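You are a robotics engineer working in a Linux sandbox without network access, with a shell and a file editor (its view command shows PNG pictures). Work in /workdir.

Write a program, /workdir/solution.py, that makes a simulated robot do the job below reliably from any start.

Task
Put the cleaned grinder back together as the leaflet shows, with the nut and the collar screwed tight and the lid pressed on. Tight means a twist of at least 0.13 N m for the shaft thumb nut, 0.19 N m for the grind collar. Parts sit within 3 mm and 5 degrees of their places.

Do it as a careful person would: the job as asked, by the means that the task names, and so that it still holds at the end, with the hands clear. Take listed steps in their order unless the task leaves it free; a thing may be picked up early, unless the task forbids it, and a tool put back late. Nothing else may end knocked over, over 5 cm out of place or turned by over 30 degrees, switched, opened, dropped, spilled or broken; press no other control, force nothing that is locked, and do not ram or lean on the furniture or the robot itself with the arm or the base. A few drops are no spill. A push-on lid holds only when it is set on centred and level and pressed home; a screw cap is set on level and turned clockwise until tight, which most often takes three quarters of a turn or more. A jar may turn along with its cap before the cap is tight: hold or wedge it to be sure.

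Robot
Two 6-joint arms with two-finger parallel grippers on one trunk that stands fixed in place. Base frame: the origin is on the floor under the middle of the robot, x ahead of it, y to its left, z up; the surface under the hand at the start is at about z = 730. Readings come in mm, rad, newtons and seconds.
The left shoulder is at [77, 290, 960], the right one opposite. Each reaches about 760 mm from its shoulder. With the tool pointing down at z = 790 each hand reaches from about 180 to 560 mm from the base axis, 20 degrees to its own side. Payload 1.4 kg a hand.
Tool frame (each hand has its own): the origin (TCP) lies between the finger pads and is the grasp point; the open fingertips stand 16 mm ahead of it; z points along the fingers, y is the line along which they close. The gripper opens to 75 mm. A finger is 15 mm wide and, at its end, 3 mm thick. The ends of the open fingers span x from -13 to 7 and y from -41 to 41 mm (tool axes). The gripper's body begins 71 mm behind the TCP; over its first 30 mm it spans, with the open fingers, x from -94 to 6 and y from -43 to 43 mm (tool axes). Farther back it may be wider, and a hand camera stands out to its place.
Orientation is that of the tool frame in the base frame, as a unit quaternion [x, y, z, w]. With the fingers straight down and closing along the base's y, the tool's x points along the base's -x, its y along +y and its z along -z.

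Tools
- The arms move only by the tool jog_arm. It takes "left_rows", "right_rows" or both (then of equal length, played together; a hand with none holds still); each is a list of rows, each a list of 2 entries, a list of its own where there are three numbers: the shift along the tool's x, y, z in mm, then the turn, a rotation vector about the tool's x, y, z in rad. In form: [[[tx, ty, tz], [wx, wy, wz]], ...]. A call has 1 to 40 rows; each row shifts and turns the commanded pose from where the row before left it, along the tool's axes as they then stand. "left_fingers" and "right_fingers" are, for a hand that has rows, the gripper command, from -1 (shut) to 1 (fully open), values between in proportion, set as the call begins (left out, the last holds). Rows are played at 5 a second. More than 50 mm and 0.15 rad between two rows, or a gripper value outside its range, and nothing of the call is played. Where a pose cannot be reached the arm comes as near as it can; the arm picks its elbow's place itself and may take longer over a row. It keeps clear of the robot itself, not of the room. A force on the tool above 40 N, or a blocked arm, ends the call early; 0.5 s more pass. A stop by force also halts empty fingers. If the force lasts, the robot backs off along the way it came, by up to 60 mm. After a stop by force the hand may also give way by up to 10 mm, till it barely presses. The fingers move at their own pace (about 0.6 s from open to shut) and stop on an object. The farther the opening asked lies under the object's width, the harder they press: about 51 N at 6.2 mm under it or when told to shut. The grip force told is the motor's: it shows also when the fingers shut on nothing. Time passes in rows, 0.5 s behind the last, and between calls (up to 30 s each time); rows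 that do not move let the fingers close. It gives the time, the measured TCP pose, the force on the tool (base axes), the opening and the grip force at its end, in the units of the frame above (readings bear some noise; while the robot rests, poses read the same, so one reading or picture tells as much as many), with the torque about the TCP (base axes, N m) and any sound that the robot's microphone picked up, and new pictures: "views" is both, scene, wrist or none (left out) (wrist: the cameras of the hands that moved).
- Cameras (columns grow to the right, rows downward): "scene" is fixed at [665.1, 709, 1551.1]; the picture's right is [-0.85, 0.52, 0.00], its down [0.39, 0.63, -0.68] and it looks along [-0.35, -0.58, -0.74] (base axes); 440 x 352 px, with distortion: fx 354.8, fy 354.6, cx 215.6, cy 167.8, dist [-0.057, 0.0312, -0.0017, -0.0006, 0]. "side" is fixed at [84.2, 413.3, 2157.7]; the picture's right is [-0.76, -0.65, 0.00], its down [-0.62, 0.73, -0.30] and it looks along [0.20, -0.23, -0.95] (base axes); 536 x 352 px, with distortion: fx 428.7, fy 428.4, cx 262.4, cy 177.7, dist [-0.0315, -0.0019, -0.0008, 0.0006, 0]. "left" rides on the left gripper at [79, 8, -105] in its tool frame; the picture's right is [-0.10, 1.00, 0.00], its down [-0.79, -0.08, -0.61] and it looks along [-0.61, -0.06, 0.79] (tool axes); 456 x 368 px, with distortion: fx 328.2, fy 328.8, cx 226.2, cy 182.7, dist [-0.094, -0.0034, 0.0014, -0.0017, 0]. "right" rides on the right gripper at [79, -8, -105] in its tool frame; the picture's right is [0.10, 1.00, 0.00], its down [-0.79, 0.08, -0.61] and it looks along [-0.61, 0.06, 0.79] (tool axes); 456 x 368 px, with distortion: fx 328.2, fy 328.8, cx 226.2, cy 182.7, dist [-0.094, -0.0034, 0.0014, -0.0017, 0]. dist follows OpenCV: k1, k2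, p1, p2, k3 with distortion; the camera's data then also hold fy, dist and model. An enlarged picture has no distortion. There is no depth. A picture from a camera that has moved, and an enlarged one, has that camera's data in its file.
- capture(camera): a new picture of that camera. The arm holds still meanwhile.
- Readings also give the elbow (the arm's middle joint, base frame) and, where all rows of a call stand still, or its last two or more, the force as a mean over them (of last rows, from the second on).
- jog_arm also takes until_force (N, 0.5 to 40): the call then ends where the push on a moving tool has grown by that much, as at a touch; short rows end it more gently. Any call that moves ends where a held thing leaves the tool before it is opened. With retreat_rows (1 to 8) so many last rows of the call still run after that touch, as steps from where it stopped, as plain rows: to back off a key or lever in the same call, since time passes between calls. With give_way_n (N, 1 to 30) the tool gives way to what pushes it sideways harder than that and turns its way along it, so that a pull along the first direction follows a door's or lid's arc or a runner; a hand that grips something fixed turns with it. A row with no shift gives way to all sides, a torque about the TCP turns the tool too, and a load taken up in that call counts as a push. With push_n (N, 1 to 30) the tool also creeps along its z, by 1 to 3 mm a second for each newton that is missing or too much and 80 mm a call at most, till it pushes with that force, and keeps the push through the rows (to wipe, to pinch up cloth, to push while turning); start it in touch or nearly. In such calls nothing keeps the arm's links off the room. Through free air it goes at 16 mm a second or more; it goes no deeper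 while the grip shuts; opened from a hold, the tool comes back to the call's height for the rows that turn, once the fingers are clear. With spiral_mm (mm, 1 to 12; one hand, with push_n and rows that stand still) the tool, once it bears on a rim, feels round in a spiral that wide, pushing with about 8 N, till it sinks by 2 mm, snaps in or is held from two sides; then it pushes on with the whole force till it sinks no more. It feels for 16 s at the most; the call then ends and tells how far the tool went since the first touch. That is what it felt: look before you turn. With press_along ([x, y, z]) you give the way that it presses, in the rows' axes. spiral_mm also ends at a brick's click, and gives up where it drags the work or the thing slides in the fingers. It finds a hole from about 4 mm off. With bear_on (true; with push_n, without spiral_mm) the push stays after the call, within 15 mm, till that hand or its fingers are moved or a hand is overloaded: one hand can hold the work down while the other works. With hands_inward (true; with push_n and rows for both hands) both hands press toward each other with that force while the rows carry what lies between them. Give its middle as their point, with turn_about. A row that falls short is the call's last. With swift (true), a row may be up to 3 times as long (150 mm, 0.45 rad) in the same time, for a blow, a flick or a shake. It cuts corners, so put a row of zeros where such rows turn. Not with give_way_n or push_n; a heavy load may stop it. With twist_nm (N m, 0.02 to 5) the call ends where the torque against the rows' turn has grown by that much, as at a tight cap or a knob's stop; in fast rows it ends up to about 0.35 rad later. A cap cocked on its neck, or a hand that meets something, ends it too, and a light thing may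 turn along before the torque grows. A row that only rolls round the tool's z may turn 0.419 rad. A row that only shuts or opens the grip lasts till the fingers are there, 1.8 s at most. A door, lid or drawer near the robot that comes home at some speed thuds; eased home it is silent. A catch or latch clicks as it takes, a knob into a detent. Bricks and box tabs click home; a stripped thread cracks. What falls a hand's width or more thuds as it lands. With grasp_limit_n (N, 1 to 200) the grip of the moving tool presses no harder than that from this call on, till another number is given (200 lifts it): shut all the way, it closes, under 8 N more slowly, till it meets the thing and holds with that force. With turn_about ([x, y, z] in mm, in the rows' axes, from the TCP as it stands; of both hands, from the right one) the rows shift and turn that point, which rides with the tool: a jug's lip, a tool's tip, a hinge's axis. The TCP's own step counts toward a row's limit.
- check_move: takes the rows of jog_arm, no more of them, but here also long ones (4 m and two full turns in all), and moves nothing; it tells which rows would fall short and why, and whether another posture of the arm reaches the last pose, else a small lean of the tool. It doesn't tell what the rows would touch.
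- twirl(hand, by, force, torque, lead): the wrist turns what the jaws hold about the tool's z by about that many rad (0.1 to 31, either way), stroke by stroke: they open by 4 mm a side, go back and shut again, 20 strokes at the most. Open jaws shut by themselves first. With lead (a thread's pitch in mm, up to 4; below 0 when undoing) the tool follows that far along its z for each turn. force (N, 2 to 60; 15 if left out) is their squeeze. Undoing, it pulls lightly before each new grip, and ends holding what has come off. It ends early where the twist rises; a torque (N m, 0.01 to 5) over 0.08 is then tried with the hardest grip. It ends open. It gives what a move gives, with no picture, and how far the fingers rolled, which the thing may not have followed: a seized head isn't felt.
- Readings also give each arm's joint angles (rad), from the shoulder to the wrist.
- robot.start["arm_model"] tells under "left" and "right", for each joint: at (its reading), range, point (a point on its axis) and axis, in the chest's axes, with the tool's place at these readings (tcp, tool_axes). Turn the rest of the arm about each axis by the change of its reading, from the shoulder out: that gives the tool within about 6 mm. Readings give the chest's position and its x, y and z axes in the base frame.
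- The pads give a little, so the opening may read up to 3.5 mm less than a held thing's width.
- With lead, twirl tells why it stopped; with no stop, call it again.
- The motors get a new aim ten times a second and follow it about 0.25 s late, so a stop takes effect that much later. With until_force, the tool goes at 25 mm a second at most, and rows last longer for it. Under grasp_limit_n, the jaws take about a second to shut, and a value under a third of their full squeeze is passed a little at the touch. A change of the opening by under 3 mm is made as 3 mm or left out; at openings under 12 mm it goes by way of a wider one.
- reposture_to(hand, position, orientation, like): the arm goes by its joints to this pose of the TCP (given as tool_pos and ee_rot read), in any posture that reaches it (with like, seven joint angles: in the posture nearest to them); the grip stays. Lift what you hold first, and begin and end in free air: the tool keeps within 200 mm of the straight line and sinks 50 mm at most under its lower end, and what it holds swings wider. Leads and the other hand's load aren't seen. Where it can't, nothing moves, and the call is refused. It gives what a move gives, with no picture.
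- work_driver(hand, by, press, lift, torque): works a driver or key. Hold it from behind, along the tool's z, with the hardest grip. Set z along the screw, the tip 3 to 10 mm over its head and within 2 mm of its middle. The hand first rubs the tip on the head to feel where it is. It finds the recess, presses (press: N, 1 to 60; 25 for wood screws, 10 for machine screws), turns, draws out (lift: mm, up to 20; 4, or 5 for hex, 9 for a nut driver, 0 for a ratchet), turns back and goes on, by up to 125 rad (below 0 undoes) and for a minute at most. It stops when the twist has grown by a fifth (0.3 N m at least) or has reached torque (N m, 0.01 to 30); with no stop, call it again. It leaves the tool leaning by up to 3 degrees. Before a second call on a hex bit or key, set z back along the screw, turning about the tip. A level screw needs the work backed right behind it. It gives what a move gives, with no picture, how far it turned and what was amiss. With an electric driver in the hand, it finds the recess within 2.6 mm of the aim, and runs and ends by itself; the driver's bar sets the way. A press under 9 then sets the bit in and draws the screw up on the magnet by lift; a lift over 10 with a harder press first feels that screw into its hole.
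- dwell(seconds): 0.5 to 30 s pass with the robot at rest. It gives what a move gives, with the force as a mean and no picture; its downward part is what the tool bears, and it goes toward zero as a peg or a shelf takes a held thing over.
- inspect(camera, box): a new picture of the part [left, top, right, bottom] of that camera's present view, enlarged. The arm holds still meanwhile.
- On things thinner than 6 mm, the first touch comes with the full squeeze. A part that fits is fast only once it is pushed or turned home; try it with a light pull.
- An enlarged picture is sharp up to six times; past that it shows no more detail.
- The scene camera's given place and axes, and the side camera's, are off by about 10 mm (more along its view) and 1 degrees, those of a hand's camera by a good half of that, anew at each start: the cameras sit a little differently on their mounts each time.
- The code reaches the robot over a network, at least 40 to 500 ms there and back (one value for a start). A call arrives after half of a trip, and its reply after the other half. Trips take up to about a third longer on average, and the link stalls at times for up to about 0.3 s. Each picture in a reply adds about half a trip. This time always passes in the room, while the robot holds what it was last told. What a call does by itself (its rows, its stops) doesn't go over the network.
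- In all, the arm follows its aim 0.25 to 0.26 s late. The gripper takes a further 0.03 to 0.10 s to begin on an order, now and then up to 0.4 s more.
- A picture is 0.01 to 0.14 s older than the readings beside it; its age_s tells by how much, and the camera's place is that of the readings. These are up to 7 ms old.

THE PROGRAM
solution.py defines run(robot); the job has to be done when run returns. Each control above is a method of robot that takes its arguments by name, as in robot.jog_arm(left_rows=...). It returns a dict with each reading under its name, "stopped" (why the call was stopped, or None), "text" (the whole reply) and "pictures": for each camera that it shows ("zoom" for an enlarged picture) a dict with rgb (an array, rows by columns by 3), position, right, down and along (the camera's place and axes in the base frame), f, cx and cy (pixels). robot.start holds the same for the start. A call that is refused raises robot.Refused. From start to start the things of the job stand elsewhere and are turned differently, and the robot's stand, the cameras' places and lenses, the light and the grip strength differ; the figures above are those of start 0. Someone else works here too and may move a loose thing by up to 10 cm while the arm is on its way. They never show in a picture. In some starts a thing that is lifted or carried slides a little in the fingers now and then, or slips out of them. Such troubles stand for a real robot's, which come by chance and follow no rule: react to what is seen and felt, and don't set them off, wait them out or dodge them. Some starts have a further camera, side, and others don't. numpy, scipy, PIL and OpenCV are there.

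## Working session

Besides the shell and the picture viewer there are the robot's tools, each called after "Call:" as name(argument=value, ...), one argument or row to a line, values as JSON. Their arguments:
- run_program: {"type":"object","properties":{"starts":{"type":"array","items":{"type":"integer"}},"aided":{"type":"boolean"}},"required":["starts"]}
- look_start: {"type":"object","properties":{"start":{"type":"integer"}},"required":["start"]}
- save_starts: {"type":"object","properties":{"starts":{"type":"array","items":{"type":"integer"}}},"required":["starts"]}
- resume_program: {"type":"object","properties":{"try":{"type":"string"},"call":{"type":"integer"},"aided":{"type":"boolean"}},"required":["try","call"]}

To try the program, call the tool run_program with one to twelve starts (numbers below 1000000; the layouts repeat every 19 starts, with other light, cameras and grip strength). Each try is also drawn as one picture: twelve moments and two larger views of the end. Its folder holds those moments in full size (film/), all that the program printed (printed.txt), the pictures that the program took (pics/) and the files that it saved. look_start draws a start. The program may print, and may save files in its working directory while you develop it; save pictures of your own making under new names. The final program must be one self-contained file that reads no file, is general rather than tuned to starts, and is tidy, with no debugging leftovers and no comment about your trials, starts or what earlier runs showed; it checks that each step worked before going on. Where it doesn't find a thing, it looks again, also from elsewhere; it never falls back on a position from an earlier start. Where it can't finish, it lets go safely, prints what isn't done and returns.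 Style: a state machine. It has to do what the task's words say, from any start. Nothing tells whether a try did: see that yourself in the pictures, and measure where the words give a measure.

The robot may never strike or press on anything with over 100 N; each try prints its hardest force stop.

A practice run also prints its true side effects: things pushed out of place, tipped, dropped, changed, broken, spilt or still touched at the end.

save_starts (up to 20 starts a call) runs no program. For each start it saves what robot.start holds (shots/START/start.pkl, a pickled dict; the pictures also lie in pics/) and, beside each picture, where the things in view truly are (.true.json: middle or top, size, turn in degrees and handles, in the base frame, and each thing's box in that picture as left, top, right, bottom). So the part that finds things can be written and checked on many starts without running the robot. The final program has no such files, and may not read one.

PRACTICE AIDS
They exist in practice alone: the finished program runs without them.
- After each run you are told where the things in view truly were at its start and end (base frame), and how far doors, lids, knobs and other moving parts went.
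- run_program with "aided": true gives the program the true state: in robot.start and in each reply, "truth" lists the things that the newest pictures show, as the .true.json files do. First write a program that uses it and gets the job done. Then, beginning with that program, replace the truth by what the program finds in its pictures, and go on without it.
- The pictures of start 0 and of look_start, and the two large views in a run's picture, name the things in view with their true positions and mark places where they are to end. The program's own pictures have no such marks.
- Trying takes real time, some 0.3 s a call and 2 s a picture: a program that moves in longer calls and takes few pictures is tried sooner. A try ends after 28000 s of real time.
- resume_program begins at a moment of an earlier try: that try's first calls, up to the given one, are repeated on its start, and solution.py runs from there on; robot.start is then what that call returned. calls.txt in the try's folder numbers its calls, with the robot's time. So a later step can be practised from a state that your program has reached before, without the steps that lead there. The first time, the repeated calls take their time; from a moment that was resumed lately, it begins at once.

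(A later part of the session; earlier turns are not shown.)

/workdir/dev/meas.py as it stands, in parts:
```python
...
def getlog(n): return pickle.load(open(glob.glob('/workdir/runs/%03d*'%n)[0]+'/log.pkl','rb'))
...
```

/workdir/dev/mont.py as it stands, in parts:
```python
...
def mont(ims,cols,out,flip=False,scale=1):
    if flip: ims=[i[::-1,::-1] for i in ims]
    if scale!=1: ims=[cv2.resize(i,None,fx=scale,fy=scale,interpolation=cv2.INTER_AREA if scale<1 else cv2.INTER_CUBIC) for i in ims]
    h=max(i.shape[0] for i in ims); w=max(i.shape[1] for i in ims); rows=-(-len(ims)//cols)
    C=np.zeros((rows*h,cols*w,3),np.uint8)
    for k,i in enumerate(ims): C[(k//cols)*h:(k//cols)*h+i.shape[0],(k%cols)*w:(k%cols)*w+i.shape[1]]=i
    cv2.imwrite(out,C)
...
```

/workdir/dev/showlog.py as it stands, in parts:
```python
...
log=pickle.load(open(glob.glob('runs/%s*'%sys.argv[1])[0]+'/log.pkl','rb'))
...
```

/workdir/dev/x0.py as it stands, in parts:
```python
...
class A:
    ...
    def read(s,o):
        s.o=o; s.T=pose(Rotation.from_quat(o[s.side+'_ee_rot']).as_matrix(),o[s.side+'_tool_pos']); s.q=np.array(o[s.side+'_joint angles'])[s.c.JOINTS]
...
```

```bash
cd /workdir; cat src/d_vision.py dev/x0.py dev/wrap0.py dev/meas.py dev/m_body.py dev/showlog.py
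```

```text
# ---------------------------------------------------------------- pictures and model fitting

def sample(image, uv):
    """Bilinear samples of an image at points whose last axis is (column, row)."""
    flat = np.ascontiguousarray(uv, np.float32).reshape(-1, 2)
    padded = np.vstack([flat, np.zeros((-len(flat) % 256 + 256, 2), np.float32)]).reshape(-1, 256, 2)
    values = cv2.remap(image, padded, None, cv2.INTER_LINEAR, borderMode=cv2.BORDER_REPLICATE)
    return values.reshape(-1, *image.shape[2:])[:len(flat)].reshape(*uv.shape[:-1], *image.shape[2:])


class View:
    """An undistorted picture with its camera's pose: x to the right, y down, z along the view."""

    BINS = 8

    def __init__(self, picture, frame=None):
        self.rgb, self.f = picture["rgb"], picture["f"]
        self.middle = np.array([picture["cx"], picture["cy"]])
        axes = np.array([picture["right"], picture["down"], picture["along"]]).T
        self.told = pose(Rotation.from_matrix(axes).as_matrix(), picture["position"])
        self.frame = self.told if frame is None else frame
        self.size = np.array(self.rgb.shape[1::-1])
        self.tone = cv2.GaussianBlur(np.log(self.rgb.astype(np.float32) + 30) * 100, (0, 0), 0.7)
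        self.covers = []
        self.responses = {}

    @property
    def eye(self):
        return self.frame[:3, 3]

    def project(self, points):
        local = apply(inverse(self.frame), points)
        return self.middle + self.f * local[..., :2] / np.maximum(local[..., 2:], 1e-3)

    def ray(self, uv):
        flat = (np.asarray(uv, float) - self.middle) / self.f
        return unit(np.concatenate([flat, np.ones_like(flat[..., :1])], -1) @ self.frame[:3, :3].T)

    def ground(self, uv, z):
        ray = self.ray(uv)
        return self.eye + ray * ((z - self.eye[2]) / ray[..., 2:])

    def holds(self, uv, border=2):
        return ((uv >= border) & (uv <= self.size - 1 - border)).all(axis=-1)

    def scale(self, point):
        """Pixels to the millimetre at a point."""
        return self.f / max((point - self.eye) @ self.frame[:3, 2], 1.0)

    def covered(self, points, covers=()):
        """Which points lie behind the things given as (shape, pose, margin)."""
        hidden = np.zeros(len(points), bool)
        for shape, frame, margin in [*self.covers, *covers]:
            back = inverse(frame)
            hidden[~hidden] = shape.hides(apply(back, points[~hidden]), apply(back, self.eye), margin)
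        return hidden

    def normals(self, points, tangents):
        uv = self.project(points)
        along = self.project(points + 0.05 * tangents) - uv
        return uv, unit(along)[:, ::-1] * (1, -1), np.linalg.norm(along, axis=1) / 0.05

    def edges(self, shape, frame, covers=(), border=2):
        """The shape's edges that show, in its own frame."""
        eye = apply(inverse(frame), self.eye)
        points, tangents = shape.edges_from(eye)
        placed = apply(frame, points)
        uv, _, stretch = self.normals(placed, tangents @ frame[:3, :3].T)
        keep = self.holds(uv, border) & (stretch > 0.3 * self.scale(frame[:3, 3]))
        keep[keep] = ~shape.hides(points[keep], eye)
        keep[keep] = ~self.covered(placed[keep], covers)
        return points[keep], tangents[keep]

    def response(self, shrink):
        """For each direction, how much edge there is at or next to each pixel of the shrunk picture."""
        if shrink not in self.responses:
            tone = cv2.GaussianBlur(self.tone, (0, 0), 0.3 + 0.25 * shrink)
            dx, dy = (cv2.Sobel(tone, cv2.CV_32F, *order, scale=1 / 8) for order in ((1, 0), (0, 1)))
            xx, yy, xy = (dx * dx).mean(axis=2), (dy * dy).mean(axis=2), (dx * dy).mean(axis=2)
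            strength = np.sqrt(xx + yy)
            angle = 0.5 * np.arctan2(2 * xy, xx - yy)
            grid = np.stack(np.meshgrid(*map(np.arange, self.size)), -1)
            across = np.stack([np.cos(angle), np.sin(angle)], -1)
            crest = (strength >= sample(strength, grid + across)) & (strength >= sample(strength, grid - across))
            strength = crest * strength ** 2 / (strength ** 2 + 2.5 ** 2)
            maps = []
            for k in range(self.BINS):
                layer = strength * np.maximum(np.cos(2 * angle - 2 * math.pi * k / self.BINS), 0) ** 3
                layer = cv2.dilate(layer.astype(np.float32), np.ones((shrink | 1, shrink | 1)))[::shrink, ::shrink]
                layer = np.maximum(layer, 0.7 * cv2.dilate(layer, np.ones((3, 3))))
                maps.append(layer - 0.6 * cv2.blur(layer, (13, 13)))
            self.responses[shrink] = np.array(maps)
        return self.responses[shrink]

    def slide(self, points, tangents, reach, shrink=2):
        """Score of edges for each shift in the picture of up to `reach` pixels, and the shifts."""
        maps = self.response(shrink)
        r = max(1, round(reach / shrink))
        uv, normal, _ = self.normals(points, tangents)
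        bins = np.round(np.arctan2(normal[:, 1], normal[:, 0]) / math.pi * self.BINS).astype(int) % self.BINS
        total = np.zeros((2 * r + 1, 2 * r + 1), np.float32)
        for (u, v), k in zip(np.round(uv / shrink).astype(int).tolist(), bins.tolist()):
            left, top = max(u - r, 0), max(v - r, 0)
            patch = maps[k, top:max(v + r + 1, 0), left:max(u + r + 1, 0)]
            total[top - v + r:top - v + r + patch.shape[0], left - u + r:left - u + r + patch.shape[1]] += patch
        return total / max(len(uv), 12), np.arange(-r, r + 1) * shrink

    def crests(self, uv, normal, reach):
        """Offsets along the normals at which the colour changes most, and how clear each is."""
        steps = np.arange(-reach - 1.5, reach + 2)
        tangent = normal[:, ::-1] * (1, -1)
        grid = (uv[:, None, None] + steps[:, None, None] * normal[:, None, None]
                + np.array([-1.5, 0, 1.5])[:, None] * tangent[:, None, None])
        profile = sample(self.tone, grid).mean(axis=2)
        slope = np.sqrt((np.diff(profile, axis=1) ** 2).mean(axis=2))
        before, here, after = slope[:, :-2], slope[:, 1:-1], slope[:, 2:]
        crest = (here > before) & (here >= after)
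        offsets = steps[1:-2] + 0.5 + 0.5 * (before - after) / np.minimum(before - 2 * here + after, -1e-6) * crest
        return offsets, crest * here ** 2 / (here ** 2 + 3.0 ** 2)


def match(view, points, tangents, width):
    """For each edge point: its normal in the picture, the offset to the likeliest crest, and its weight."""
    uv, normal, _ = view.normals(points, tangents)
    offsets, clear = view.crests(uv, normal, math.ceil(2.5 * width))
    weights = clear * np.exp(-0.5 * (offsets / width) ** 2)
    best = weights.argmax(axis=1)
    rows = np.arange(len(uv))
    return normal, offsets[rows, best], weights[rows, best] * view.holds(uv)


class Fit:
    """A shape's pose as fitted to a picture; `info` is what the picture alone tells about it."""

    def __init__(self, frame, score, count, info):
        self.frame, self.score, self.count, self.info = frame, score, count, info


def refine(view, shape, frame, spread, prior=None, covers=(), widths=(4, 2.5, 1.6, 1.1)):
    """Fit a shape's pose to the edges in a picture.

    The pose is drawn toward `prior`, with the given spreads of its six freedoms (or their information matrix).
    """
    prior = frame if prior is None else prior
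    spread = np.asarray(spread, float)
    stiffness = np.diag(spread ** -2.0) if spread.ndim == 1 else spread
    info = np.zeros((6, 6))
    for stage, width in enumerate(widths):
        if stage in (0, len(widths) - 2):
            points, tangents = view.edges(shape, frame, covers)
            if len(points) < 8:
                return Fit(frame, 0.0, len(points), info)
        for _ in range(3):
            placed = apply(frame, points)
            normal, offset, weight = match(view, placed, tangents @ frame[:3, :3].T, width)
            local = apply(inverse(view.frame), placed)
            pull = np.c_[normal, -(normal * local[:, :2]).sum(axis=1) / local[:, 2]] * (view.f / local[:, 2:])
            pull = pull @ view.frame[:3, :3].T @ frame[:3, :3]
            jacobian = np.c_[pull, np.cross(points, pull)]
            weight = weight * min(1, 60 / len(points)) / max(0.6 * width, 0.8) ** 2
            info = jacobian.T @ (jacobian * weight[:, None])
            off = inverse(prior) @ frame
            step = np.linalg.solve(info + stiffness,
                                   jacobian.T @ (weight * offset) - stiffness @ np.r_[off[:3, 3], rotvec(off)])
            frame = frame @ twist(step)
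    score = match(view, apply(frame, points), tangents @ frame[:3, :3].T, widths[-1])[2].mean()
    return Fit(frame, float(score), len(points), info)


def search(view, shape, guesses, reach, covers=(), keep=3, level=False):
    """The likeliest poses among guesses that may each be off by `reach` mm across the view.

    With `level` they are moved in their own height, else at their distance from the camera.
    """
    found = []
    for frame in guesses:
        points, tangents = view.edges(shape, frame, covers, border=-1000)
        if len(points) < 8:
            continue
        every = max(1, len(points) // 160)
        points, tangents = apply(frame, points[::every]), tangents[::every] @ frame[:3, :3].T
        middle = points.mean(axis=0)
        scale = view.scale(middle)
        total, shifts = view.slide(points, tangents, reach * scale, int(np.clip(round(0.7 * scale), 1, 3)))
        rows, columns = np.nonzero(total == cv2.dilate(total, np.ones((7, 7))))
        for i in np.argsort(-total[rows, columns])[:keep]:
            uv = view.project(middle) + (shifts[columns[i]], shifts[rows[i]])
            ray = view.ray(uv)
            if level:
                place = view.ground(uv, middle[2])
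            else:
                place = view.eye + ray * view.f / scale / (ray @ view.frame[:3, 2])
            found.append((float(total[rows[i], columns[i]]), shift(*(place - middle)) @ frame))
    return [frame for _, frame in sorted(found, key=lambda item: -item[0])[:keep]]
import pickle,time
np.set_printoptions(precision=2,suppress=True,linewidth=200)
class A:
    def __init__(s,robot,side):
        s.r=robot; s.side=side; s.c=Chain(robot.start['arm_model'][side],np.array([0,0,960.])); s.read(robot.start); s.cmd=s.T.copy(); s.log=[]
    def read(s,o):
        s.o=o; s.T=pose(Rotation.from_quat(o[s.side+'_ee_rot']).as_matrix(),o[s.side+'_tool_pos']); s.q=np.array(o[s.side+'_joint angles'])[s.c.JOINTS]
    def play(s,poses,still=2,fingers=None,quiet=False,**k):
        rows=[];c=s.cmd
        for P in poses:
            d=inverse(c)@P; rows.append([d[:3,3].tolist(),rotvec(d).tolist()]); c=P
        rows+=[[[0,0,0],[0,0,0]]]*still
        kw={s.side+'_rows':rows}
        if fingers is not None: kw[s.side+'_fingers']=fingers
        o=s.r.jog_arm(**kw,**k); s.read(o); s.cmd=c
        d,a=gap_between(c,s.T)
        if o['stopped'] or d>12 or a>0.05:
            print('RESYNC',c[:3,3],d,a,[l for l in o['text'].split('\n') if not l.startswith(('left_','right_','chest','time'))],o['stopped']); s.cmd=s.T.copy()
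        if not quiet or o['stopped']: print(s.side,'go',c[:3,3],'err',s.T[:3,3]-c[:3,3],'rot',rotvec(s.T@inverse(c))/DEG,'F',o[s.side+'_contact_force'],'stop',o['stopped'],'t',o['time'])
        return o
    def go(s,T,step=40,**k):
        d,a=gap_between(s.cmd,T); n=int(max(1,np.ceil(d/step),np.ceil(a/0.13)))
        ps=[between(s.cmd,T,(i+1)/n) for i in range(n)]
        if min(s.c.slack(s.c.solve(p)) for p in ps[len(ps)//2:])<0.02: print('UNREACHABLE',T[:3,3]); return None
        return s.play(ps,**k)
    def shot(s,box=None,tag='',cam=None):
        cam=cam or s.side
        o=s.r.capture(camera=cam) if box is None else s.r.inspect(camera=cam,box=[int(b) for b in box])
        P=list(o['pictures'].values())[0]
        s.log.append(dict(pic=P,q=s.q.copy(),T=s.T.copy(),cmd=s.cmd.copy(),qc=s.c.solve(s.cmd),side=s.side,cam=cam,truth=o.get('truth'),tag=tag,box=box,gap=s.o[s.side+'_finger_gap']))
        return P
def proj(P,X):
    d=np.array(X,float)-P['position']; return np.array([P['cx']+P['f']*(d@P['right'])/(d@P['along']),P['cy']+P['f']*(d@P['down'])/(d@P['along'])])
CAM={'left':(np.array([79,8,-105.]),np.array([-0.61,-0.06,0.79]),np.array([-0.79,-0.08,-0.61])),'right':(np.array([79,-8,-105.]),np.array([-0.61,0.06,0.79]),np.array([-0.79,0.08,-0.61]))}
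def look(a,X,size,dist=220,yaw=0,pitch=0,up=0.25,tag='',wide=True):
    c,al,dn=CAM[a.side]; T=hand_down((0,0,0),yaw*DEG,pitch*DEG); d=unit(al-up*dn)
    T[:3,3]=np.array(X,float)-T[:3,:3]@(c+d*dist)
    if a.go(T,quiet=True) is None: return
    P=a.shot([0,0,456,368],tag=tag+':wide')
    if size:
        u=proj(P,X); h=size/2*328/dist+16
        if 0<u[0]<456 and 0<u[1]<368: a.shot([max(0,u[0]-h*1.24),max(0,u[1]-h),min(456,u[0]+h*1.24),min(368,u[1]+h)],tag=tag)
def TR(robot,name):
    return [np.array(t['centre']) for t in robot.start['truth'] if t['name']==name]
def run(robot):
    L=A(robot,'left'); R=A(robot,'right')
    try: main(robot,L,R)
    finally: pickle.dump(L.log+R.log,open('log.pkl','wb'))
import pickle,glob,sys,time
sys.path.insert(0,'/workdir/dev')
from mont import mont
for f in ('a_geom','b_shape','d_vision'): exec(open(f'/workdir/src/{f}.py').read())
np.set_printoptions(precision=2,suppress=True,linewidth=200)
def getlog(n): return pickle.load(open(glob.glob('/workdir/runs/%03d*'%n)[0]+'/log.pkl','rb'))
def draw(view,items,k=2,label='',covers=()):
    im=cv2.resize(np.ascontiguousarray(view.rgb[...,::-1]),None,fx=k,fy=k,interpolation=cv2.INTER_CUBIC)
    for n,(shape,frame) in enumerate(items):
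        p,t=view.edges(shape,frame,covers)
        for u in view.project(apply(frame,p)):
            cv2.circle(im,tuple(((u+0.5)*k*16-8).astype(int)),int(16*max(0.5,k/2)),[(0,255,0),(255,0,255),(255,255,0),(0,0,255)][n%4],-1,cv2.LINE_AA,4)
    im=np.ascontiguousarray(im[::-1,::-1]); cv2.putText(im,label,(3,14),0,0.5,(0,255,255),1)
    return im
def truth_pose(e,name,k=0):
    t=[t for t in e['truth'] if t['name']==name][k]
    return shift(*t['centre'])@spin(z=t['yaw']*DEG)@shift(z=-t['size'][2]/2),t
def optimise(build,par,free,obs,spread,rounds=6,widths=(3,2,1.5,1.2,1.1,1.1),hold=3.0):
    """obs: list of [view, frame, prior]; joint fit of the poses and the shape's numbers."""
    par=dict(par); p0=dict(par)
    for rd in range(rounds):
        w=widths[min(rd,len(widths)-1)]
        S=build(par); cnt=[]
        orig=Shape.count
        def rec(self,l): n=orig(self,l); cnt.append(n); return n
        Shape.count=rec; build(par); n0=len(cnt); Shape.count=orig
        alts=[]
        for k in free:
            it=iter(cnt[:n0]); Shape.count=lambda self,l: next(it)
            alts.append(build({**par,k:par[k]+1e-3})); Shape.count=orig
        H=np.eye(len(free))/hold**2; g=np.array([(p0[k]-par[k])/hold**2 for k in free]); sc=[]
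        for o in obs:
            v=o[0]; fit=refine(v,S,o[1],spread,o[2],widths=(w*1.5,w)); o[1]=F=fit.frame; sc.append(fit.score)
            eye=apply(inverse(F),v.eye); c2=[]
            def rec2(self,l): n=orig(self,l); c2.append(n); return n
            Shape.count=rec2; P,T=S.edges_from(eye); Shape.count=orig
            keep=v.holds(v.project(apply(F,P)))&~S.hides(P,eye)&~v.covered(apply(F,P))
            D=[]
            for A in alts:
                it=iter(c2); Shape.count=lambda self,l: next(it,2); P2=A.edges_from(eye)[0]; Shape.count=orig
                D.append((P2-P)[keep]/1e-3 if len(P2)==len(P) else 0*P[keep])
            P,T=P[keep],T[keep]; X=apply(F,P)
            nrm,off,wt=match(v,X,T@F[:3,:3].T,w); loc=apply(inverse(v.frame),X)
            pull=np.c_[nrm,-(nrm*loc[:,:2]).sum(1)/loc[:,2]]*(v.f/loc[:,2:]); pull=pull@v.frame[:3,:3].T@F[:3,:3]
            Jp=np.c_[pull,np.cross(P,pull)]; Jm=np.array([(d*pull).sum(1) for d in D]).T
            wt=wt*0.5
            K=np.diag(np.array(spread,float)**-2); offp=inverse(o[2])@F
            A=Jp.T@(Jp*wt[:,None])+K; B=Jp.T@(Jm*wt[:,None]); gp=Jp.T@(wt*off)-K@np.r_[offp[:3,3],rotvec(offp)]
            H+=Jm.T@(Jm*wt[:,None])-B.T@np.linalg.solve(A,B); g+=Jm.T@(wt*off)-B.T@np.linalg.solve(A,gp)
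        d=np.linalg.solve(H,g)
        for k,x in zip(free,d): par[k]+=x
    print('scores',np.array(sc))
    sd=np.sqrt(np.diag(np.linalg.inv(H)))
    print(' '.join('%s=%.2f(%.2f)'%(k,par[k],s) for k,s in zip(free,sd)))
    return par
exec(open('/workdir/dev/meas.py').read())
def crown(p,S=None):
    S=S or Shape(1.5)
    S.lathe([(0,p['zf']),(p['rs'],p['zf']),(p['rs'],p['zc']),(p['rc'],174),(0,174)],rims=(1,2,3),sides=(1,))
    for a0,a1 in (('a0','a1'),('a2','a3'),('a4','a5')):
        arc=(p[a0]*DEG,p[a1]*DEG)
        S.lathe([(p['ri'],p['zf']),(p['ri'],p['zt']),(p['ro'],p['zt']),(p['ro'],p['zf'])],rims=(0,1,2),sides=(2,),arc=arc)
        for a in arc:
            c=apply(spin(z=a),[(p['ri'],0,p['zf']),(p['ri'],0,p['zt']),(p['ro'],0,p['zt']),(p['ro'],0,p['zf'])])
            for i in range(4): S.line(c[i],c[(i+1)%4])
    for k in ('b0','b1','b2'):
        a=p[k]*DEG
        S.lathe([(0,p['zf']),(p['pr'],p['zf']),(p['pr'],p['pz']-1),(p['pc'],p['pz']),(0,p['pz'])],rims=(1,3),sides=(1,),centre=(p['pR']*math.cos(a),p['pR']*math.sin(a)))
    S.lathe([(0,p['zp']),(p['rt'],p['zp']),(p['rt'],p['zb2']),(p['rf'],p['zb']),(p['rf'],p['zf']),(0,p['zf'])],rims=(1,2,3,4),sides=(1,))
    S.box((p['k0'],p['k1']),(-p['kw'],p['kw']),(p['kz0'],p['kz1']))
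    c=[(p['h0'],-p['hw'],p['kz1']),(p['h1'],-p['hw'],p['kz1']),(p['h1'],p['hw'],p['kz1']),(p['h0'],p['hw'],p['kz1'])]
    for i in range(4): S.line(c[i],c[(i+1)%4])
    S.lathe([(p['ci'],p['zp']),(p['ci'],p['cz']),(p['co'],p['cz']),(p['co'],p['zp'])],rims=(0,1,2,3),centre=(p['cx'],0))
    r=p['br']; x0=p['bx']-90; x1=p['bx']+90; out=[]
    for cx,cy,a in ((x1-r,55-r,0),(x0+r,55-r,90),(x0+r,r-55,180),(x1-r,r-55,270)):
        out+=[(cx+r*math.cos((a+t)*DEG),cy+r*math.sin((a+t)*DEG)) for t in (0,22.5,45,67.5,90)]
    S.prism(out,p['z0'],p['zp']-p['ch'],levels=(p['z0'],p['zp']-p['ch']))
    S.prism([(p['bx']+(x-p['bx'])*(90-p['ch'])/90,y*(55-p['ch'])/55) for x,y in out],p['z0'],p['zp'],levels=(p['zp'],))
    return S
par=dict(zf=133,zt=152,ri=29,ro=38,rs=3.8,zc=173,rc=3,a0=-43,a1=43,a2=77,a3=164,a4=196,a5=283,rt=40,rf=39,zb=130,b0=60,b1=180,b2=300,pR=34,pr=2,pz=141,pc=1.3,
 zp=20,k0=39,k1=52,kw=12,kz0=98,kz1=116,h0=43,h1=49,hw=9,ci=28,co=31,cz=23,cx=80,bx=35,br=22,z0=5)
if __name__=='__main__':
  log=getlog(8)
  F0=shift(348,-20,740)@spin(z=179*DEG)
  S=crown(par); obs=[]
  for i in range(38,60,2):
    v=View(log[i+1]['pic'])
    g=search(v,S,[shift(*(unit(F0[:3,3]+(0,0,150)-v.eye)*d))@F0 for d in (-16,-8,0,8,16)],25)
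    fits=[refine(v,S,x,[20,20,20,.1,.1,.1],widths=(8,5,3,2)) for x in g]; f=max(fits,key=lambda f:f.score)
    obs.append([v,f.frame,f.frame]); obs.append([View(log[i]['pic']),f.frame,f.frame])
  par=optimise(crown,par,[k for k in par if k in 'zf zt ri ro rs zc rc a0 a1 a2 a3 a4 a5 rf zb b0 b1 b2 pR pr pz pc'.split()],obs[::2],[20,20,20,.1,.1,.1],hold=1)
  for a,b in zip(obs[::2],obs[1::2]): b[1]=b[2]=a[1]
  S=crown(par)
  ims=[draw(o[0],[(S,o[1])],1.4) for o in obs[1::4]]
  mont(ims,3,'/workdir/tmp/a.png')
  pickle.dump((par,[o[1] for o in obs]),open('/workdir/tmp/body1.pkl','wb'))
import pickle,sys,glob,cv2,numpy as np
sys.path.insert(0,'/workdir/dev')
from mont import mont
log=pickle.load(open(glob.glob('runs/%s*'%sys.argv[1])[0]+'/log.pkl','rb'))
ims=[]
for i,e in enumerate(log):
    t=str(e['tag'])
    if eval(sys.argv[2]):
        im=np.ascontiguousarray(e['pic']['rgb'][::-1,::-1,::-1]); cv2.putText(im,'%d %s'%(i,t),(3,14),0,0.5,(0,255,255),1); ims.append(im)
mont(ims,int(sys.argv[3]) if len(sys.argv)>3 else 4,'tmp/a.png',False,float(sys.argv[4]) if len(sys.argv)>4 else 1)
```

```bash
cd /workdir; cat dev/m_cal2.py dev/mont.py; head -60 truth_all.txt; ls start0/pics shots/0 shots/0/pics; python3 -c "
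import pickle
print(pickle.load(open('tmp/body4.pkl','rb'))[0])"
```

```text
exec(open('/workdir/dev/meas.py').read())
out=pickle.load(open('/workdir/tmp/cal.pkl','rb'))
d=pickle.load(open('/workdir/shots/0/start.pkl','rb'))
B=shift(377,-5,827)@spin(z=math.pi)@shift(-38.7,0,-87)
CH={s:Chain(d['arm_model'][s],np.array([0,0,960.])) for s in ('left','right')}
def grav(c,q):
    P,A,T=c.links(q); ms=[(1.47,0.5*(P[1]+P[2]),1),(0.98,0.55*P[2]+0.45*P[3],2),(0.47,0.5*(P[3]+apply(T,c.wrist)),3),(0.4,apply(T,c.wrist),4),(0.7,apply(T,(-44,0,-100)),5)]
    return np.array([sum(m*np.cross(x-P[j],(0,0,-9.81e-3))@A[j] for m,x,k in ms if k>=j) for j in range(6)])
for run,res in out.items():
  for side in ('left','right'):
    c=CH[side]; R=[r for r in res if r['side']==side and r['tag']=='cal' and r['score']>0.7]
    mount=inverse(R[0]['T'])@R[0]['told']
    G=np.array([grav(c,r['q']) for r in R]); Q=[c.solve(r['T']) for r in R]
    sg=np.array([np.sign(r['qc']-r['q']) for r in R])
    def model(x,i):
        q=Q[i]+x[:6]+x[6:12]*G[i]+x[25:31]*sg[i]
        return twist(x[19:25])@c.forward(q)@twist(x[12:18])@mount
    def resid(x,sd):
        o=[]
        for i,r in enumerate(R):
            M=inverse(r['told'])@r['F']; M=M@shift(z=140); M[:3,3]*=1+x[18]
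            e=inverse(B@shift(z=140))@model(x,i)@M
            o.append(np.r_[e[:3,3]/1.5,rotvec(e)/0.006])
        return np.r_[np.ravel(o),x/sd]
    for name,sd in [('off+cam',[.05]*6+[1e-6]*6+[6]*3+[.01]*3+[1e-6]+[1e-4]*3+[1e-6]*3+[1e-6]*6),('+grav',[.05]*6+[1e-6,.01,.01,.03,.03,1e-6]+[6]*3+[.01]*3+[1e-6]+[1e-4]*3+[1e-6]*3+[1e-6]*6),
       ('+scale+bl',[.05]*6+[1e-6,.01,.01,.03,.03,1e-6]+[6]*3+[.01]*3+[.02]+[1]*3+[1e-3]*3+[1e-2]*6),('all',[.05]*6+[1e-6,.01,.01,.03,.03,1e-6]+[6]*3+[.04]*3+[.02]+[5]*3+[2e-2]*3+[1e-2]*6)]:
        sd=np.array(sd); s=optimize.least_squares(lambda y:resid(y*sd,sd),np.zeros(31),method='lm'); x=s.x*sd; e=s.fun[:-31].reshape(-1,6)
        print(run[-7:],side,len(R),name,'rms',e.std(0)*[1.5,1.5,1.5,.006/DEG,.006/DEG,.006/DEG])
        if name[:2] in ('+s','al'): print('    off',x[:6]/DEG,'k',x[6:12]*1000,'cam',x[12:15],x[15:18]/DEG,'scale%',round(x[18]*100,2),'base',x[19:22],x[22:25]/DEG,'bl',x[25:]*1000)
  print('G',G.mean(0),G.std(0))
  for mode in ('plain','uni','dither'):
    R=[r for r in res if r['tag']==mode]
    rd=np.array([r['T'][:3,3]-r['cmd'][:3,3] for r in R]); tr=np.array([(B@inverse(r['F'])@r['T'])[:3,3]-r['cmd'][:3,3] for r in R])
    print(mode,'read-cmd',rd.std(0),'true-cmd',tr.std(0),'true-read',(tr-rd).std(0),'q',(np.array([r['q']-r['qc'] for r in R])*1000).mean(0),(np.array([r['q']-r['qc'] for r in R])*1000).std(0))
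import sys,glob,cv2,numpy as np
def mont(ims,cols,out,flip=False,scale=1):
    if flip: ims=[i[::-1,::-1] for i in ims]
    if scale!=1: ims=[cv2.resize(i,None,fx=scale,fy=scale,interpolation=cv2.INTER_AREA if scale<1 else cv2.INTER_CUBIC) for i in ims]
    h=max(i.shape[0] for i in ims); w=max(i.shape[1] for i in ims); rows=-(-len(ims)//cols)
    C=np.zeros((rows*h,cols*w,3),np.uint8)
    for k,i in enumerate(ims): C[(k//cols)*h:(k//cols)*h+i.shape[0],(k%cols)*w:(k%cols)*w+i.shape[1]]=i
    cv2.imwrite(out,C)
if __name__=='__main__':
    a=sys.argv[1:]; flip='-f' in a; a=[x for x in a if x!='-f']
    cols=int(a[0]); sc=float(a[1]); fs=a[2:]
    ims=[]
    for f in fs:
        i=cv2.imread(f)
        if flip: i=np.ascontiguousarray(i[::-1,::-1])
        cv2.putText(i,f.split('/')[-1][:-4],(3,12),0,0.4,(0,255,255),1); ims.append(i)
    mont(ims,cols,'/workdir/tmp/a.png',False,sc)
--- start 0
  blue grinder body    [488, 5, 827] [110, 180, 174] yaw 82 tilt 0 [740, 914] 
  blue hopper          [407, -345, 758] [57, 57, 36] yaw 101 tilt 0 [740, 776] 
  brass sweeper        [320, 375, 746] [39, 39, 12] yaw 147 tilt 0 [740, 752] 
  carrier spring       [381, 213, 747] [9, 9, 14] yaw 127 tilt 0 [740, 754] 
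  carrier spring       [420, 168, 747] [9, 9, 14] yaw 62 tilt 0 [740, 754] 
  carrier spring       [436, 204, 747] [9, 9, 14] yaw 21 tilt 0 [740, 754] 
  catch cup            [401, 115, 769] [53, 53, 58] yaw -82 tilt 0 [740, 798] 
  cone burr            [455, 465, 738] [30, 30, 17] yaw -162 tilt 0 [730, 747] 
  grind collar         [379, -141, 762] [87, 87, 45] yaw 137 tilt 0 [740, 785] 
  grinder chute        [319, 210, 757] [22, 50, 40] yaw -172 tilt 23 [729, 785] 
  orange bean guard    [535, -393, 755] [43, 43, 30] yaw -7 tilt 0 [740, 770] 
  red burr carrier     [509, 194, 752] [73, 67, 24] yaw -105 tilt 0 [740, 764] 
  ring burr            [599, 362, 750] [47, 47, 22] yaw 119 tilt 26 [726, 774] 
  rubber bellows       [596, -112, 759] [56, 56, 38] yaw -8 tilt 0 [740, 778] 
  shaft thumb nut      [499, 344, 746] [18, 18, 12] yaw -7 tilt 0 [740, 752] 
  white spacer         [414, 368, 750] [16, 16, 4] yaw -89 tilt 0 [748, 752] 
--- start 1
  blue grinder body    [506, -80, 827] [110, 180, 174] yaw 85 tilt 0 [740, 914] 
  blue hopper          [496, -428, 758] [57, 57, 36] yaw 83 tilt 0 [740, 776] 
  brass sweeper        [427, 218, 746] [39, 39, 12] yaw -147 tilt 0 [740, 752] 
  carrier spring       [520, 150, 747] [9, 9, 14] yaw 94 tilt 0 [740, 754] 
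  carrier spring       [550, 28, 747] [9, 9, 14] yaw 59 tilt 0 [740, 754] 
  carrier spring       [555, 172, 747] [9, 9, 14] yaw 82 tilt 0 [740, 754] 
  catch cup            [453, 53, 769] [53, 53, 58] yaw -115 tilt 0 [740, 798] 
  cone burr            [379, 394, 738] [30, 30, 17] yaw -122 tilt 0 [730, 747] 
  grind collar         [498, -232, 762] [87, 87, 45] yaw 31 tilt 0 [740, 785] 
  grinder chute        [649, 15, 757] [22, 50, 40] yaw -4 tilt 23 [729, 785] 
  orange bean guard    [327, -365, 752] [43, 43, 30] yaw -28 tilt 21 [727, 776] 
  red burr carrier     [598, 114, 752] [73, 67, 24] yaw -90 tilt 0 [740, 764] 
  ring burr            [629, 206, 751] [47, 47, 22] yaw 149 tilt 0 [740, 762] 
  rubber bellows       [639, -256, 759] [56, 56, 38] yaw -32 tilt 0 [740, 778] 
  shaft thumb nut      [537, 375, 736] [18, 18, 12] yaw -30 tilt 0 [730, 742] 
  white spacer         [477, 319, 750] [16, 16, 4] yaw -90 tilt 0 [748, 752] 
--- start 2
  blue grinder body    [336, -18, 822] [110, 180, 174] yaw -105 tilt 4 [729, 915] 
  blue hopper          [324, -309, 758] [57, 57, 36] yaw -168 tilt 0 [740, 776] 
  brass sweeper        [609, 326, 746] [39, 39, 12] yaw 51 tilt 0 [740, 752] 
  carrier spring       [426, 240, 747] [9, 9, 14] yaw 47 tilt 0 [740, 754] 
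  carrier spring       [435, 164, 747] [9, 9, 14] yaw -15 tilt 0 [740, 754] 
  carrier spring       [488, 166, 747] [9, 9, 14] yaw -54 tilt 0 [740, 754] 
  catch cup            [499, 49, 769] [53, 53, 58] yaw -75 tilt 0 [740, 798] 
  cone burr            [598, 236, 748] [30, 30, 17] yaw -168 tilt 0 [740, 757] 
  grind collar         [365, -155, 762] [87, 87, 45] yaw -90 tilt 0 [740, 785] 
  grinder chute        [257, 111, 741] [22, 50, 40] yaw -151 tilt 90 [730, 752] 
  orange bean guard    [603, -283, 755] [43, 43, 30] yaw -24 tilt 0 [740, 770] 
  red burr carrier     [550, 165, 752] [73, 67, 24] yaw -90 tilt 0 [740, 764] 
  ring burr            [482, 381, 751] [47, 47, 22] yaw 176 tilt 0 [740, 762] 
  rubber bellows       [479, -175, 759] [56, 56, 38] yaw 61 tilt 0 [740, 778] 
  shaft thumb nut      [547, 401, 746] [18, 18, 12] yaw -128 tilt 0 [740, 752] 
  white spacer         [430, 370, 750] [16, 16, 4] yaw -90 tilt 0 [748, 752] 
--- start 3
  blue grinder body    [286, 77, 822] [110, 180, 174] yaw -86 tilt 4 [729, 915] 
  blue hopper          [307, -318, 758] [57, 57, 36] yaw -91 tilt 0 [740, 776] 
  brass sweeper        [311, 603, 736] [39, 39, 12] yaw 32 tilt 0 [730, 742] 
  carrier spring       [434, 221, 747] [9, 9, 14] yaw 31 tilt 0 [740, 754] 
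  carrier spring       [446, 339, 747] [9, 9, 14] yaw -164 tilt 0 [740, 754] 
  carrier spring       [499, 285, 747] [9, 9, 14] yaw 176 tilt 0 [740, 754] 
  catch cup            [345, 211, 769] [53, 53, 58] yaw 178 tilt 0 [740, 798] 
  cone burr            [230, 364, 744] [30, 30, 17] yaw -80 tilt 26 [729, 760] 
shots/0:
pics
start.pkl

shots/0/pics:
000_left.json
000_left.png
000_left.true.json
000_right.json
000_right.png
000_right.true.json
000_scene.json
000_scene.png
000_scene.true.json
000_side.json
000_side.png
000_side.true.json

start0/pics:
000_left.json
000_left.png
000_right.json
000_right.png
000_scene.json
000_scene.png
000_side.json
000_side.png
{'zf': np.float64(129.30729499981163), 'zt': np.float64(149.5183894506692), 'ri': np.float64(29.71298491586738), 'ro': np.float64(39.711554648203396), 'rs': np.float64(3.984050221778492), 'zc': np.float64(172.20288755254438), 'rc': np.float64(3.0038926127234915), 'a0': -43, 'a1': 43, 'a2': 77, 'a3': 163, 'a4': 197, 'a5': 283, 'rt': np.float64(42.36733166223981), 'rf': np.float64(41.342293049338195), 'zb': np.float64(127.03621528831432), 'b0': 60, 'b1': 180, 'b2': 300, 'pR': np.float64(34.98650861981819), 'pr': np.float64(2.2253061906437233), 'pz': np.float64(138.66676077265183), 'pc': np.float64(1.2602350092462888), 'zp': np.float64(23.09296880167232), 'k0': 39, 'k1': np.float64(54.46935067394389), 'kw': np.float64(12.01057271270299), 'kz0': np.float64(97.54795965055226), 'kz1': np.float64(115.36227281697128), 'h0': np.float64(45.477818324691626), 'h1': np.float64(51.911603411894355), 'hw': np.float64(8.812435335757446), 'ci': np.float64(27.924942798328257), 'co': np.float64(32.078946018362785), 'cz': np.float64(25.090266535094763), 'cx': np.float64(89.88898281392697), 'bx': np.float64(38.70282366363578), 'br': np.float64(21.31689409727819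), 'z0': np.float64(8.494230143827371), 'ch': np.float64(0.07904884678551187), 'zb2': np.float64(125.55663168813544)}
```

View /workdir/start0/pics/000_scene.png

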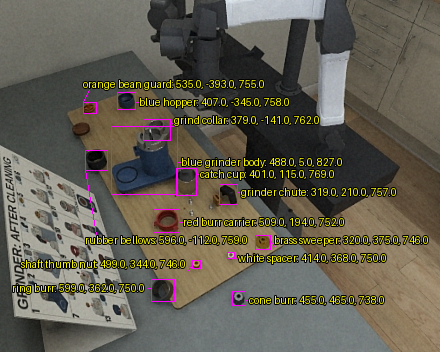

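```bash
cd /workdir
python3 - <<'E'
import pickle,glob
for n in ('007','008','009'):
    try: log=pickle.load(open(glob.glob('runs/%s*'%n)[0]+'/log.pkl','rb'))
    except Exception as e: print(e); continue
    print(n,' '.join('%d:%s'%(i,e['tag']) for i,e in enumerate(log) if 'wide' not in str(e['tag'])))
E
python3 dev/showlog.py 008 "'wide' not in t and not (38<=i<=75)" 7 0.6
```

```text
[Errno 2] No such file or directory: 'runs/007_start7/log.pkl'
008 1:catch cup 3:catch cup 5:red burr carrier 7:red burr carrier 9:ring burr 11:ring burr 13:white spacer 15:white spacer 17:cone burr 19:cone burr 21:shaft thumb nut 23:shaft thumb nut 25:brass sweeper 27:brass sweeper 34:grinder chute 36:grinder chute 37: 39:top 41:top 43:top 45:top 47:top 49:top 51:top 53:top 55:top 57:top 59:top 61:pocket 63:pocket 65:pocket 67:pocket 69:base 71:base 73:base 75:base 77:grind collar 79:grind collar 83:blue hopper 85:blue hopper 87:rubber bellows 89:rubber bellows 90:x
009 0:fw 1:fz 2:fw 3:fz 4:fw 5:fz 6:fw 7:fz 8:fw 9:fz 11:brass sweeper 13:brass sweeper 15:carrier spring 17:carrier spring 19:grinder chute 21:grinder chute 23:grinder chute 25:grinder chute 27:grinder chute 29:grinder chute 31:grinder chute 32:fw 33:fz 34:fw 35:fz 36:fw 37:fz 38:fw 39:fz 40:fw 41:fz 42:gw 43:gz 44:gw 45:gz 46:gw 47:gz 48:gw 49:gz 51:orange bean guard 53:orange bean guard 55:blue hopper 57:blue hopper 59:grind collar 60:x
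```

View /workdir/tmp/a.png

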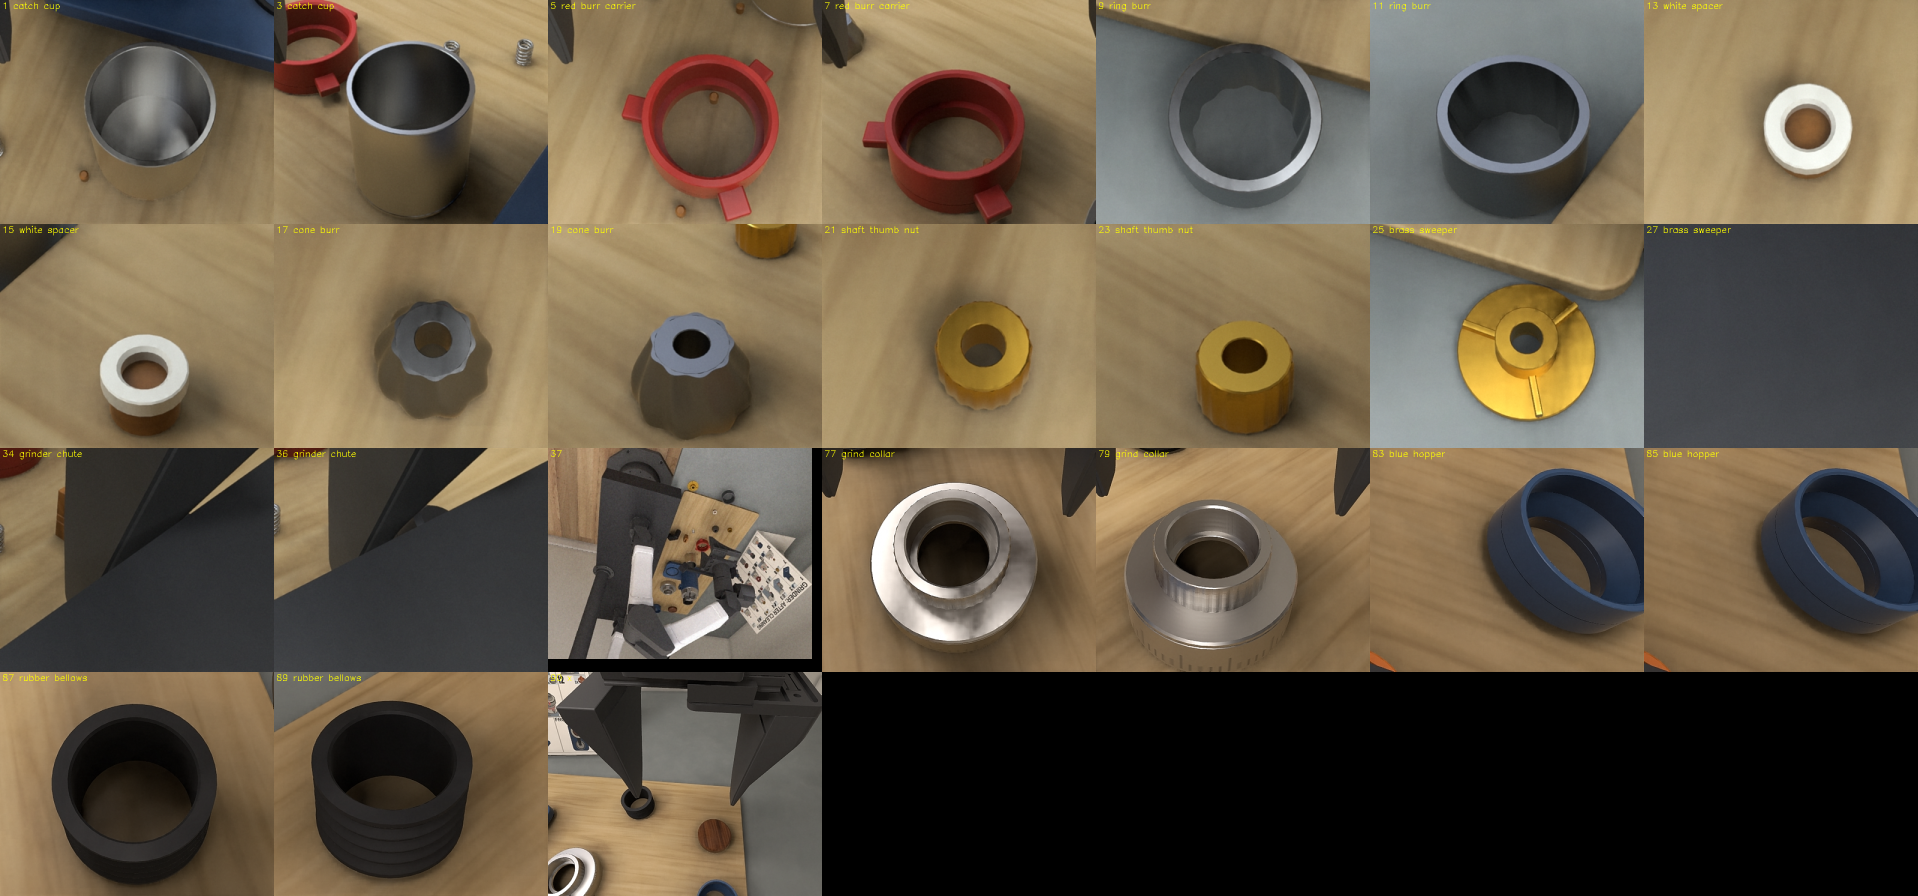

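```bash
cd /workdir; python3 dev/showlog.py 009 "'wide' not in t and (i in (0,1,2,3,4,6,8,9) or 10<i<32 or i>41)" 6 0.7
```

```text
(no output)
```

View /workdir/tmp/a.png

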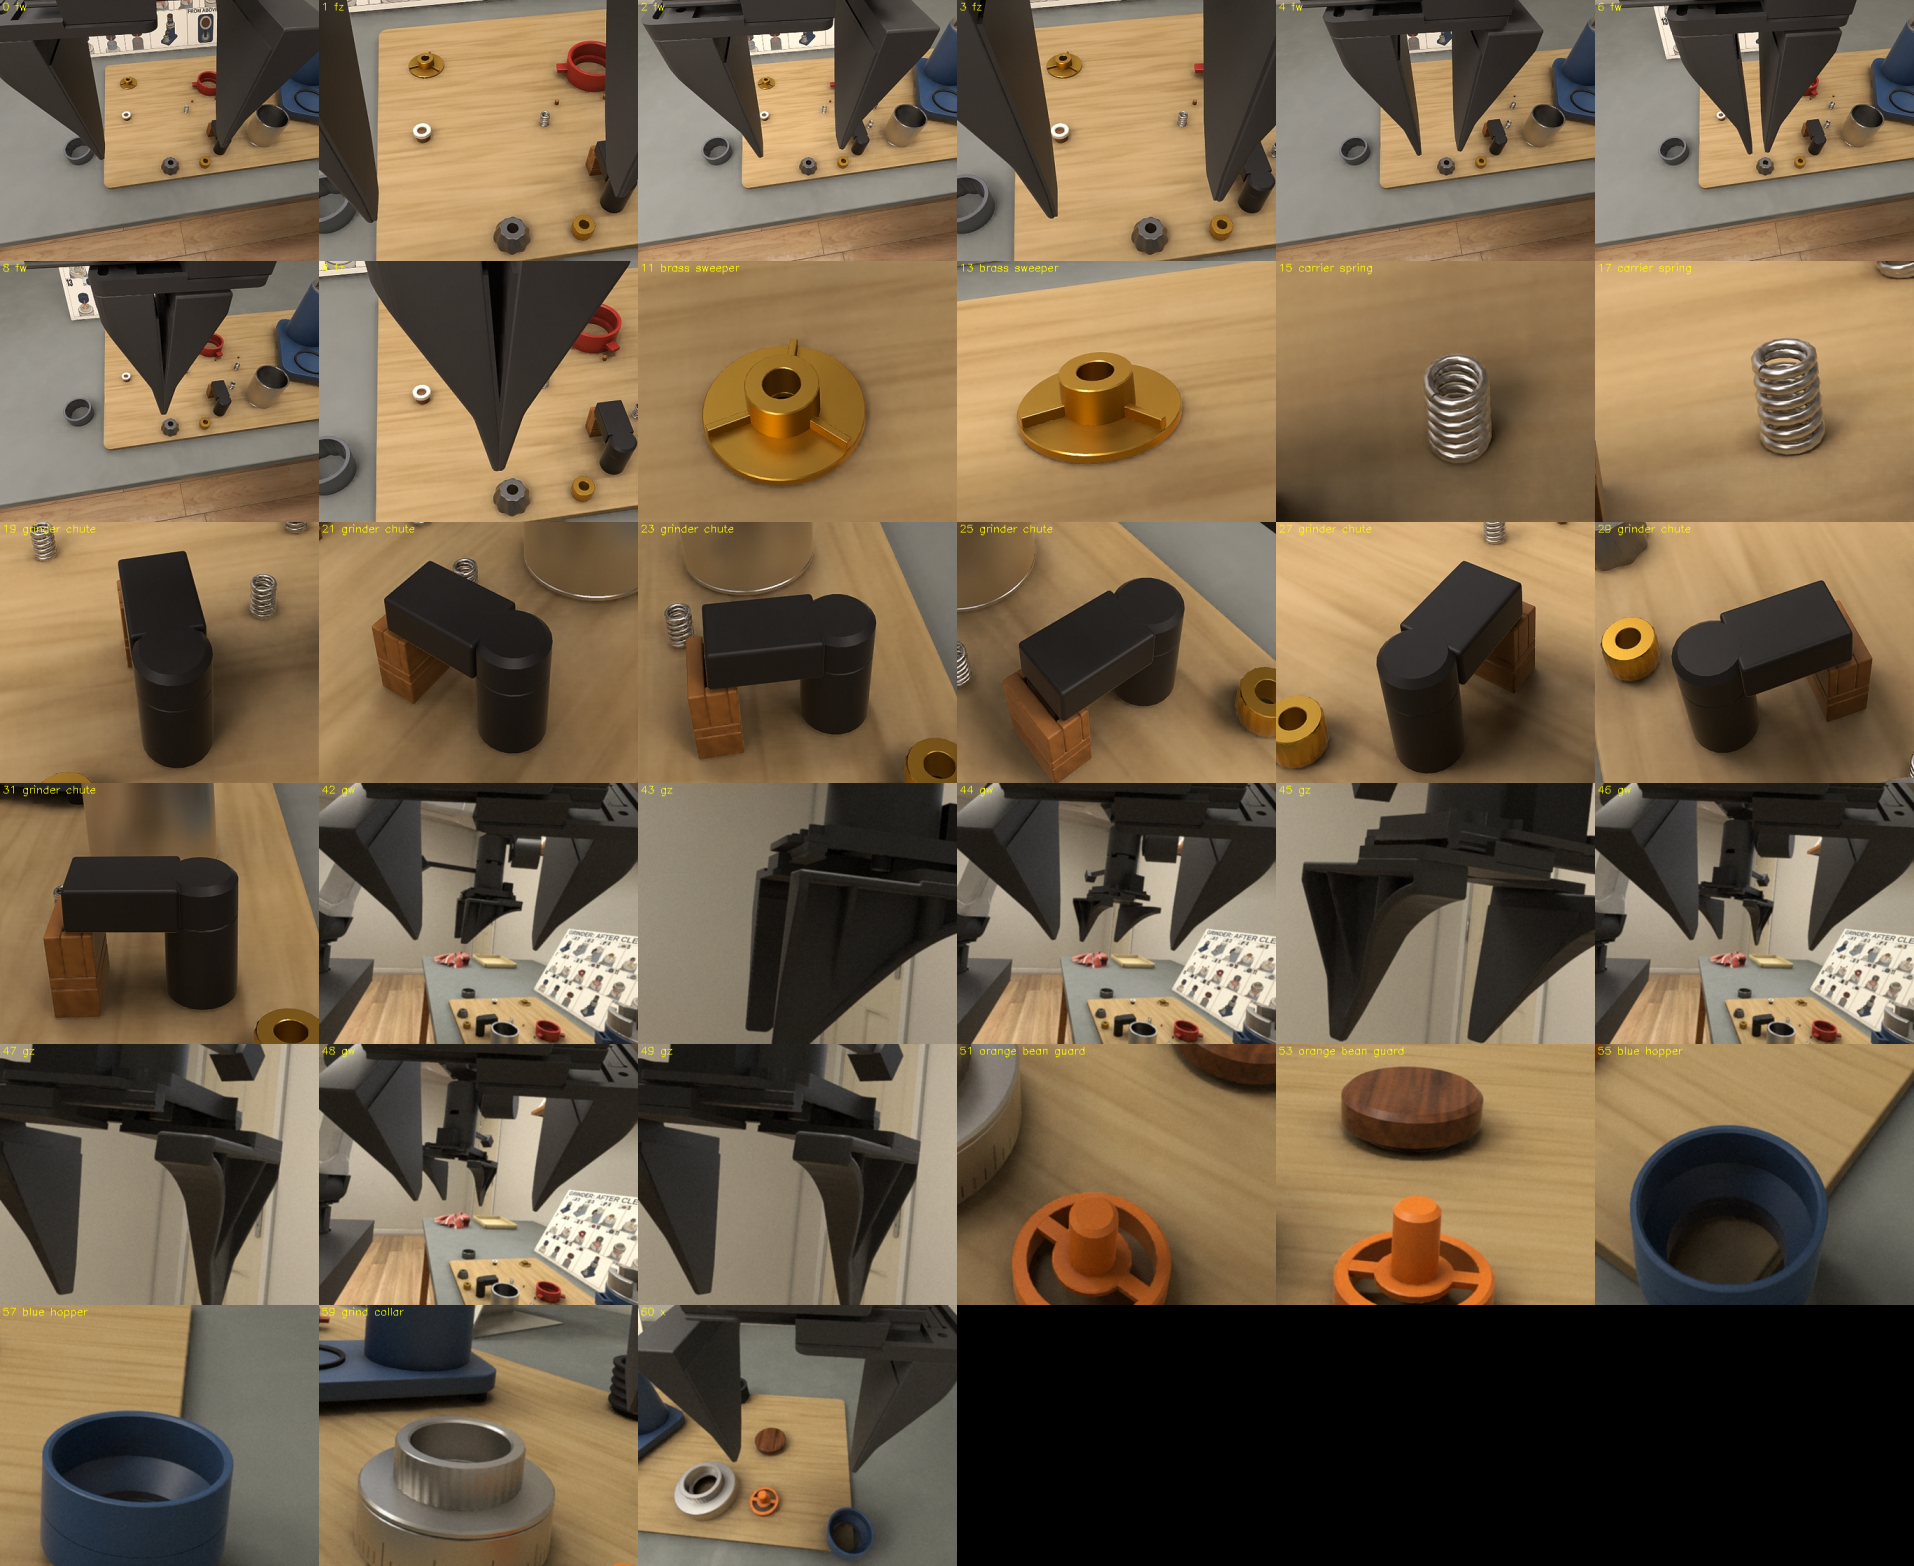

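```bash
cd /workdir; cat > dev/t.py <<'E'
exec(open('/workdir/dev/meas.py').read())
log=getlog(9)
print(log[11]['truth'][0])
ims=[]
for i in (0,2,4,32,34,38):
    im=log[i]['pic']['rgb'][::-1,::-1,::-1].astype(float)
    im=(255*np.clip(im/160,0,1)**0.7).astype(np.uint8)
    ims.append(np.ascontiguousarray(im[:260])); print(im.shape,log[i]['pic']['f'],log[i]['gap'])
mont(ims,2,'tmp/a.png',False,2)
E
python3 dev/t.py
```

```text
{'name': 'blue grinder body', 'centre': [545.0, -17.0, 827.0], 'size': [110.0, 180.0, 174.0], 'yaw': -114.0, 'tilt': 0, 'foot_top_z': [740.0, 914.0]}
(373, 456, 3) 296.6 75.1
(373, 456, 3) 296.6 48.8
(373, 456, 3) 296.6 22.9
(373, 456, 3) 296.6 75.1
(373, 456, 3) 296.6 48.8
(373, 456, 3) 296.6 8.1
```

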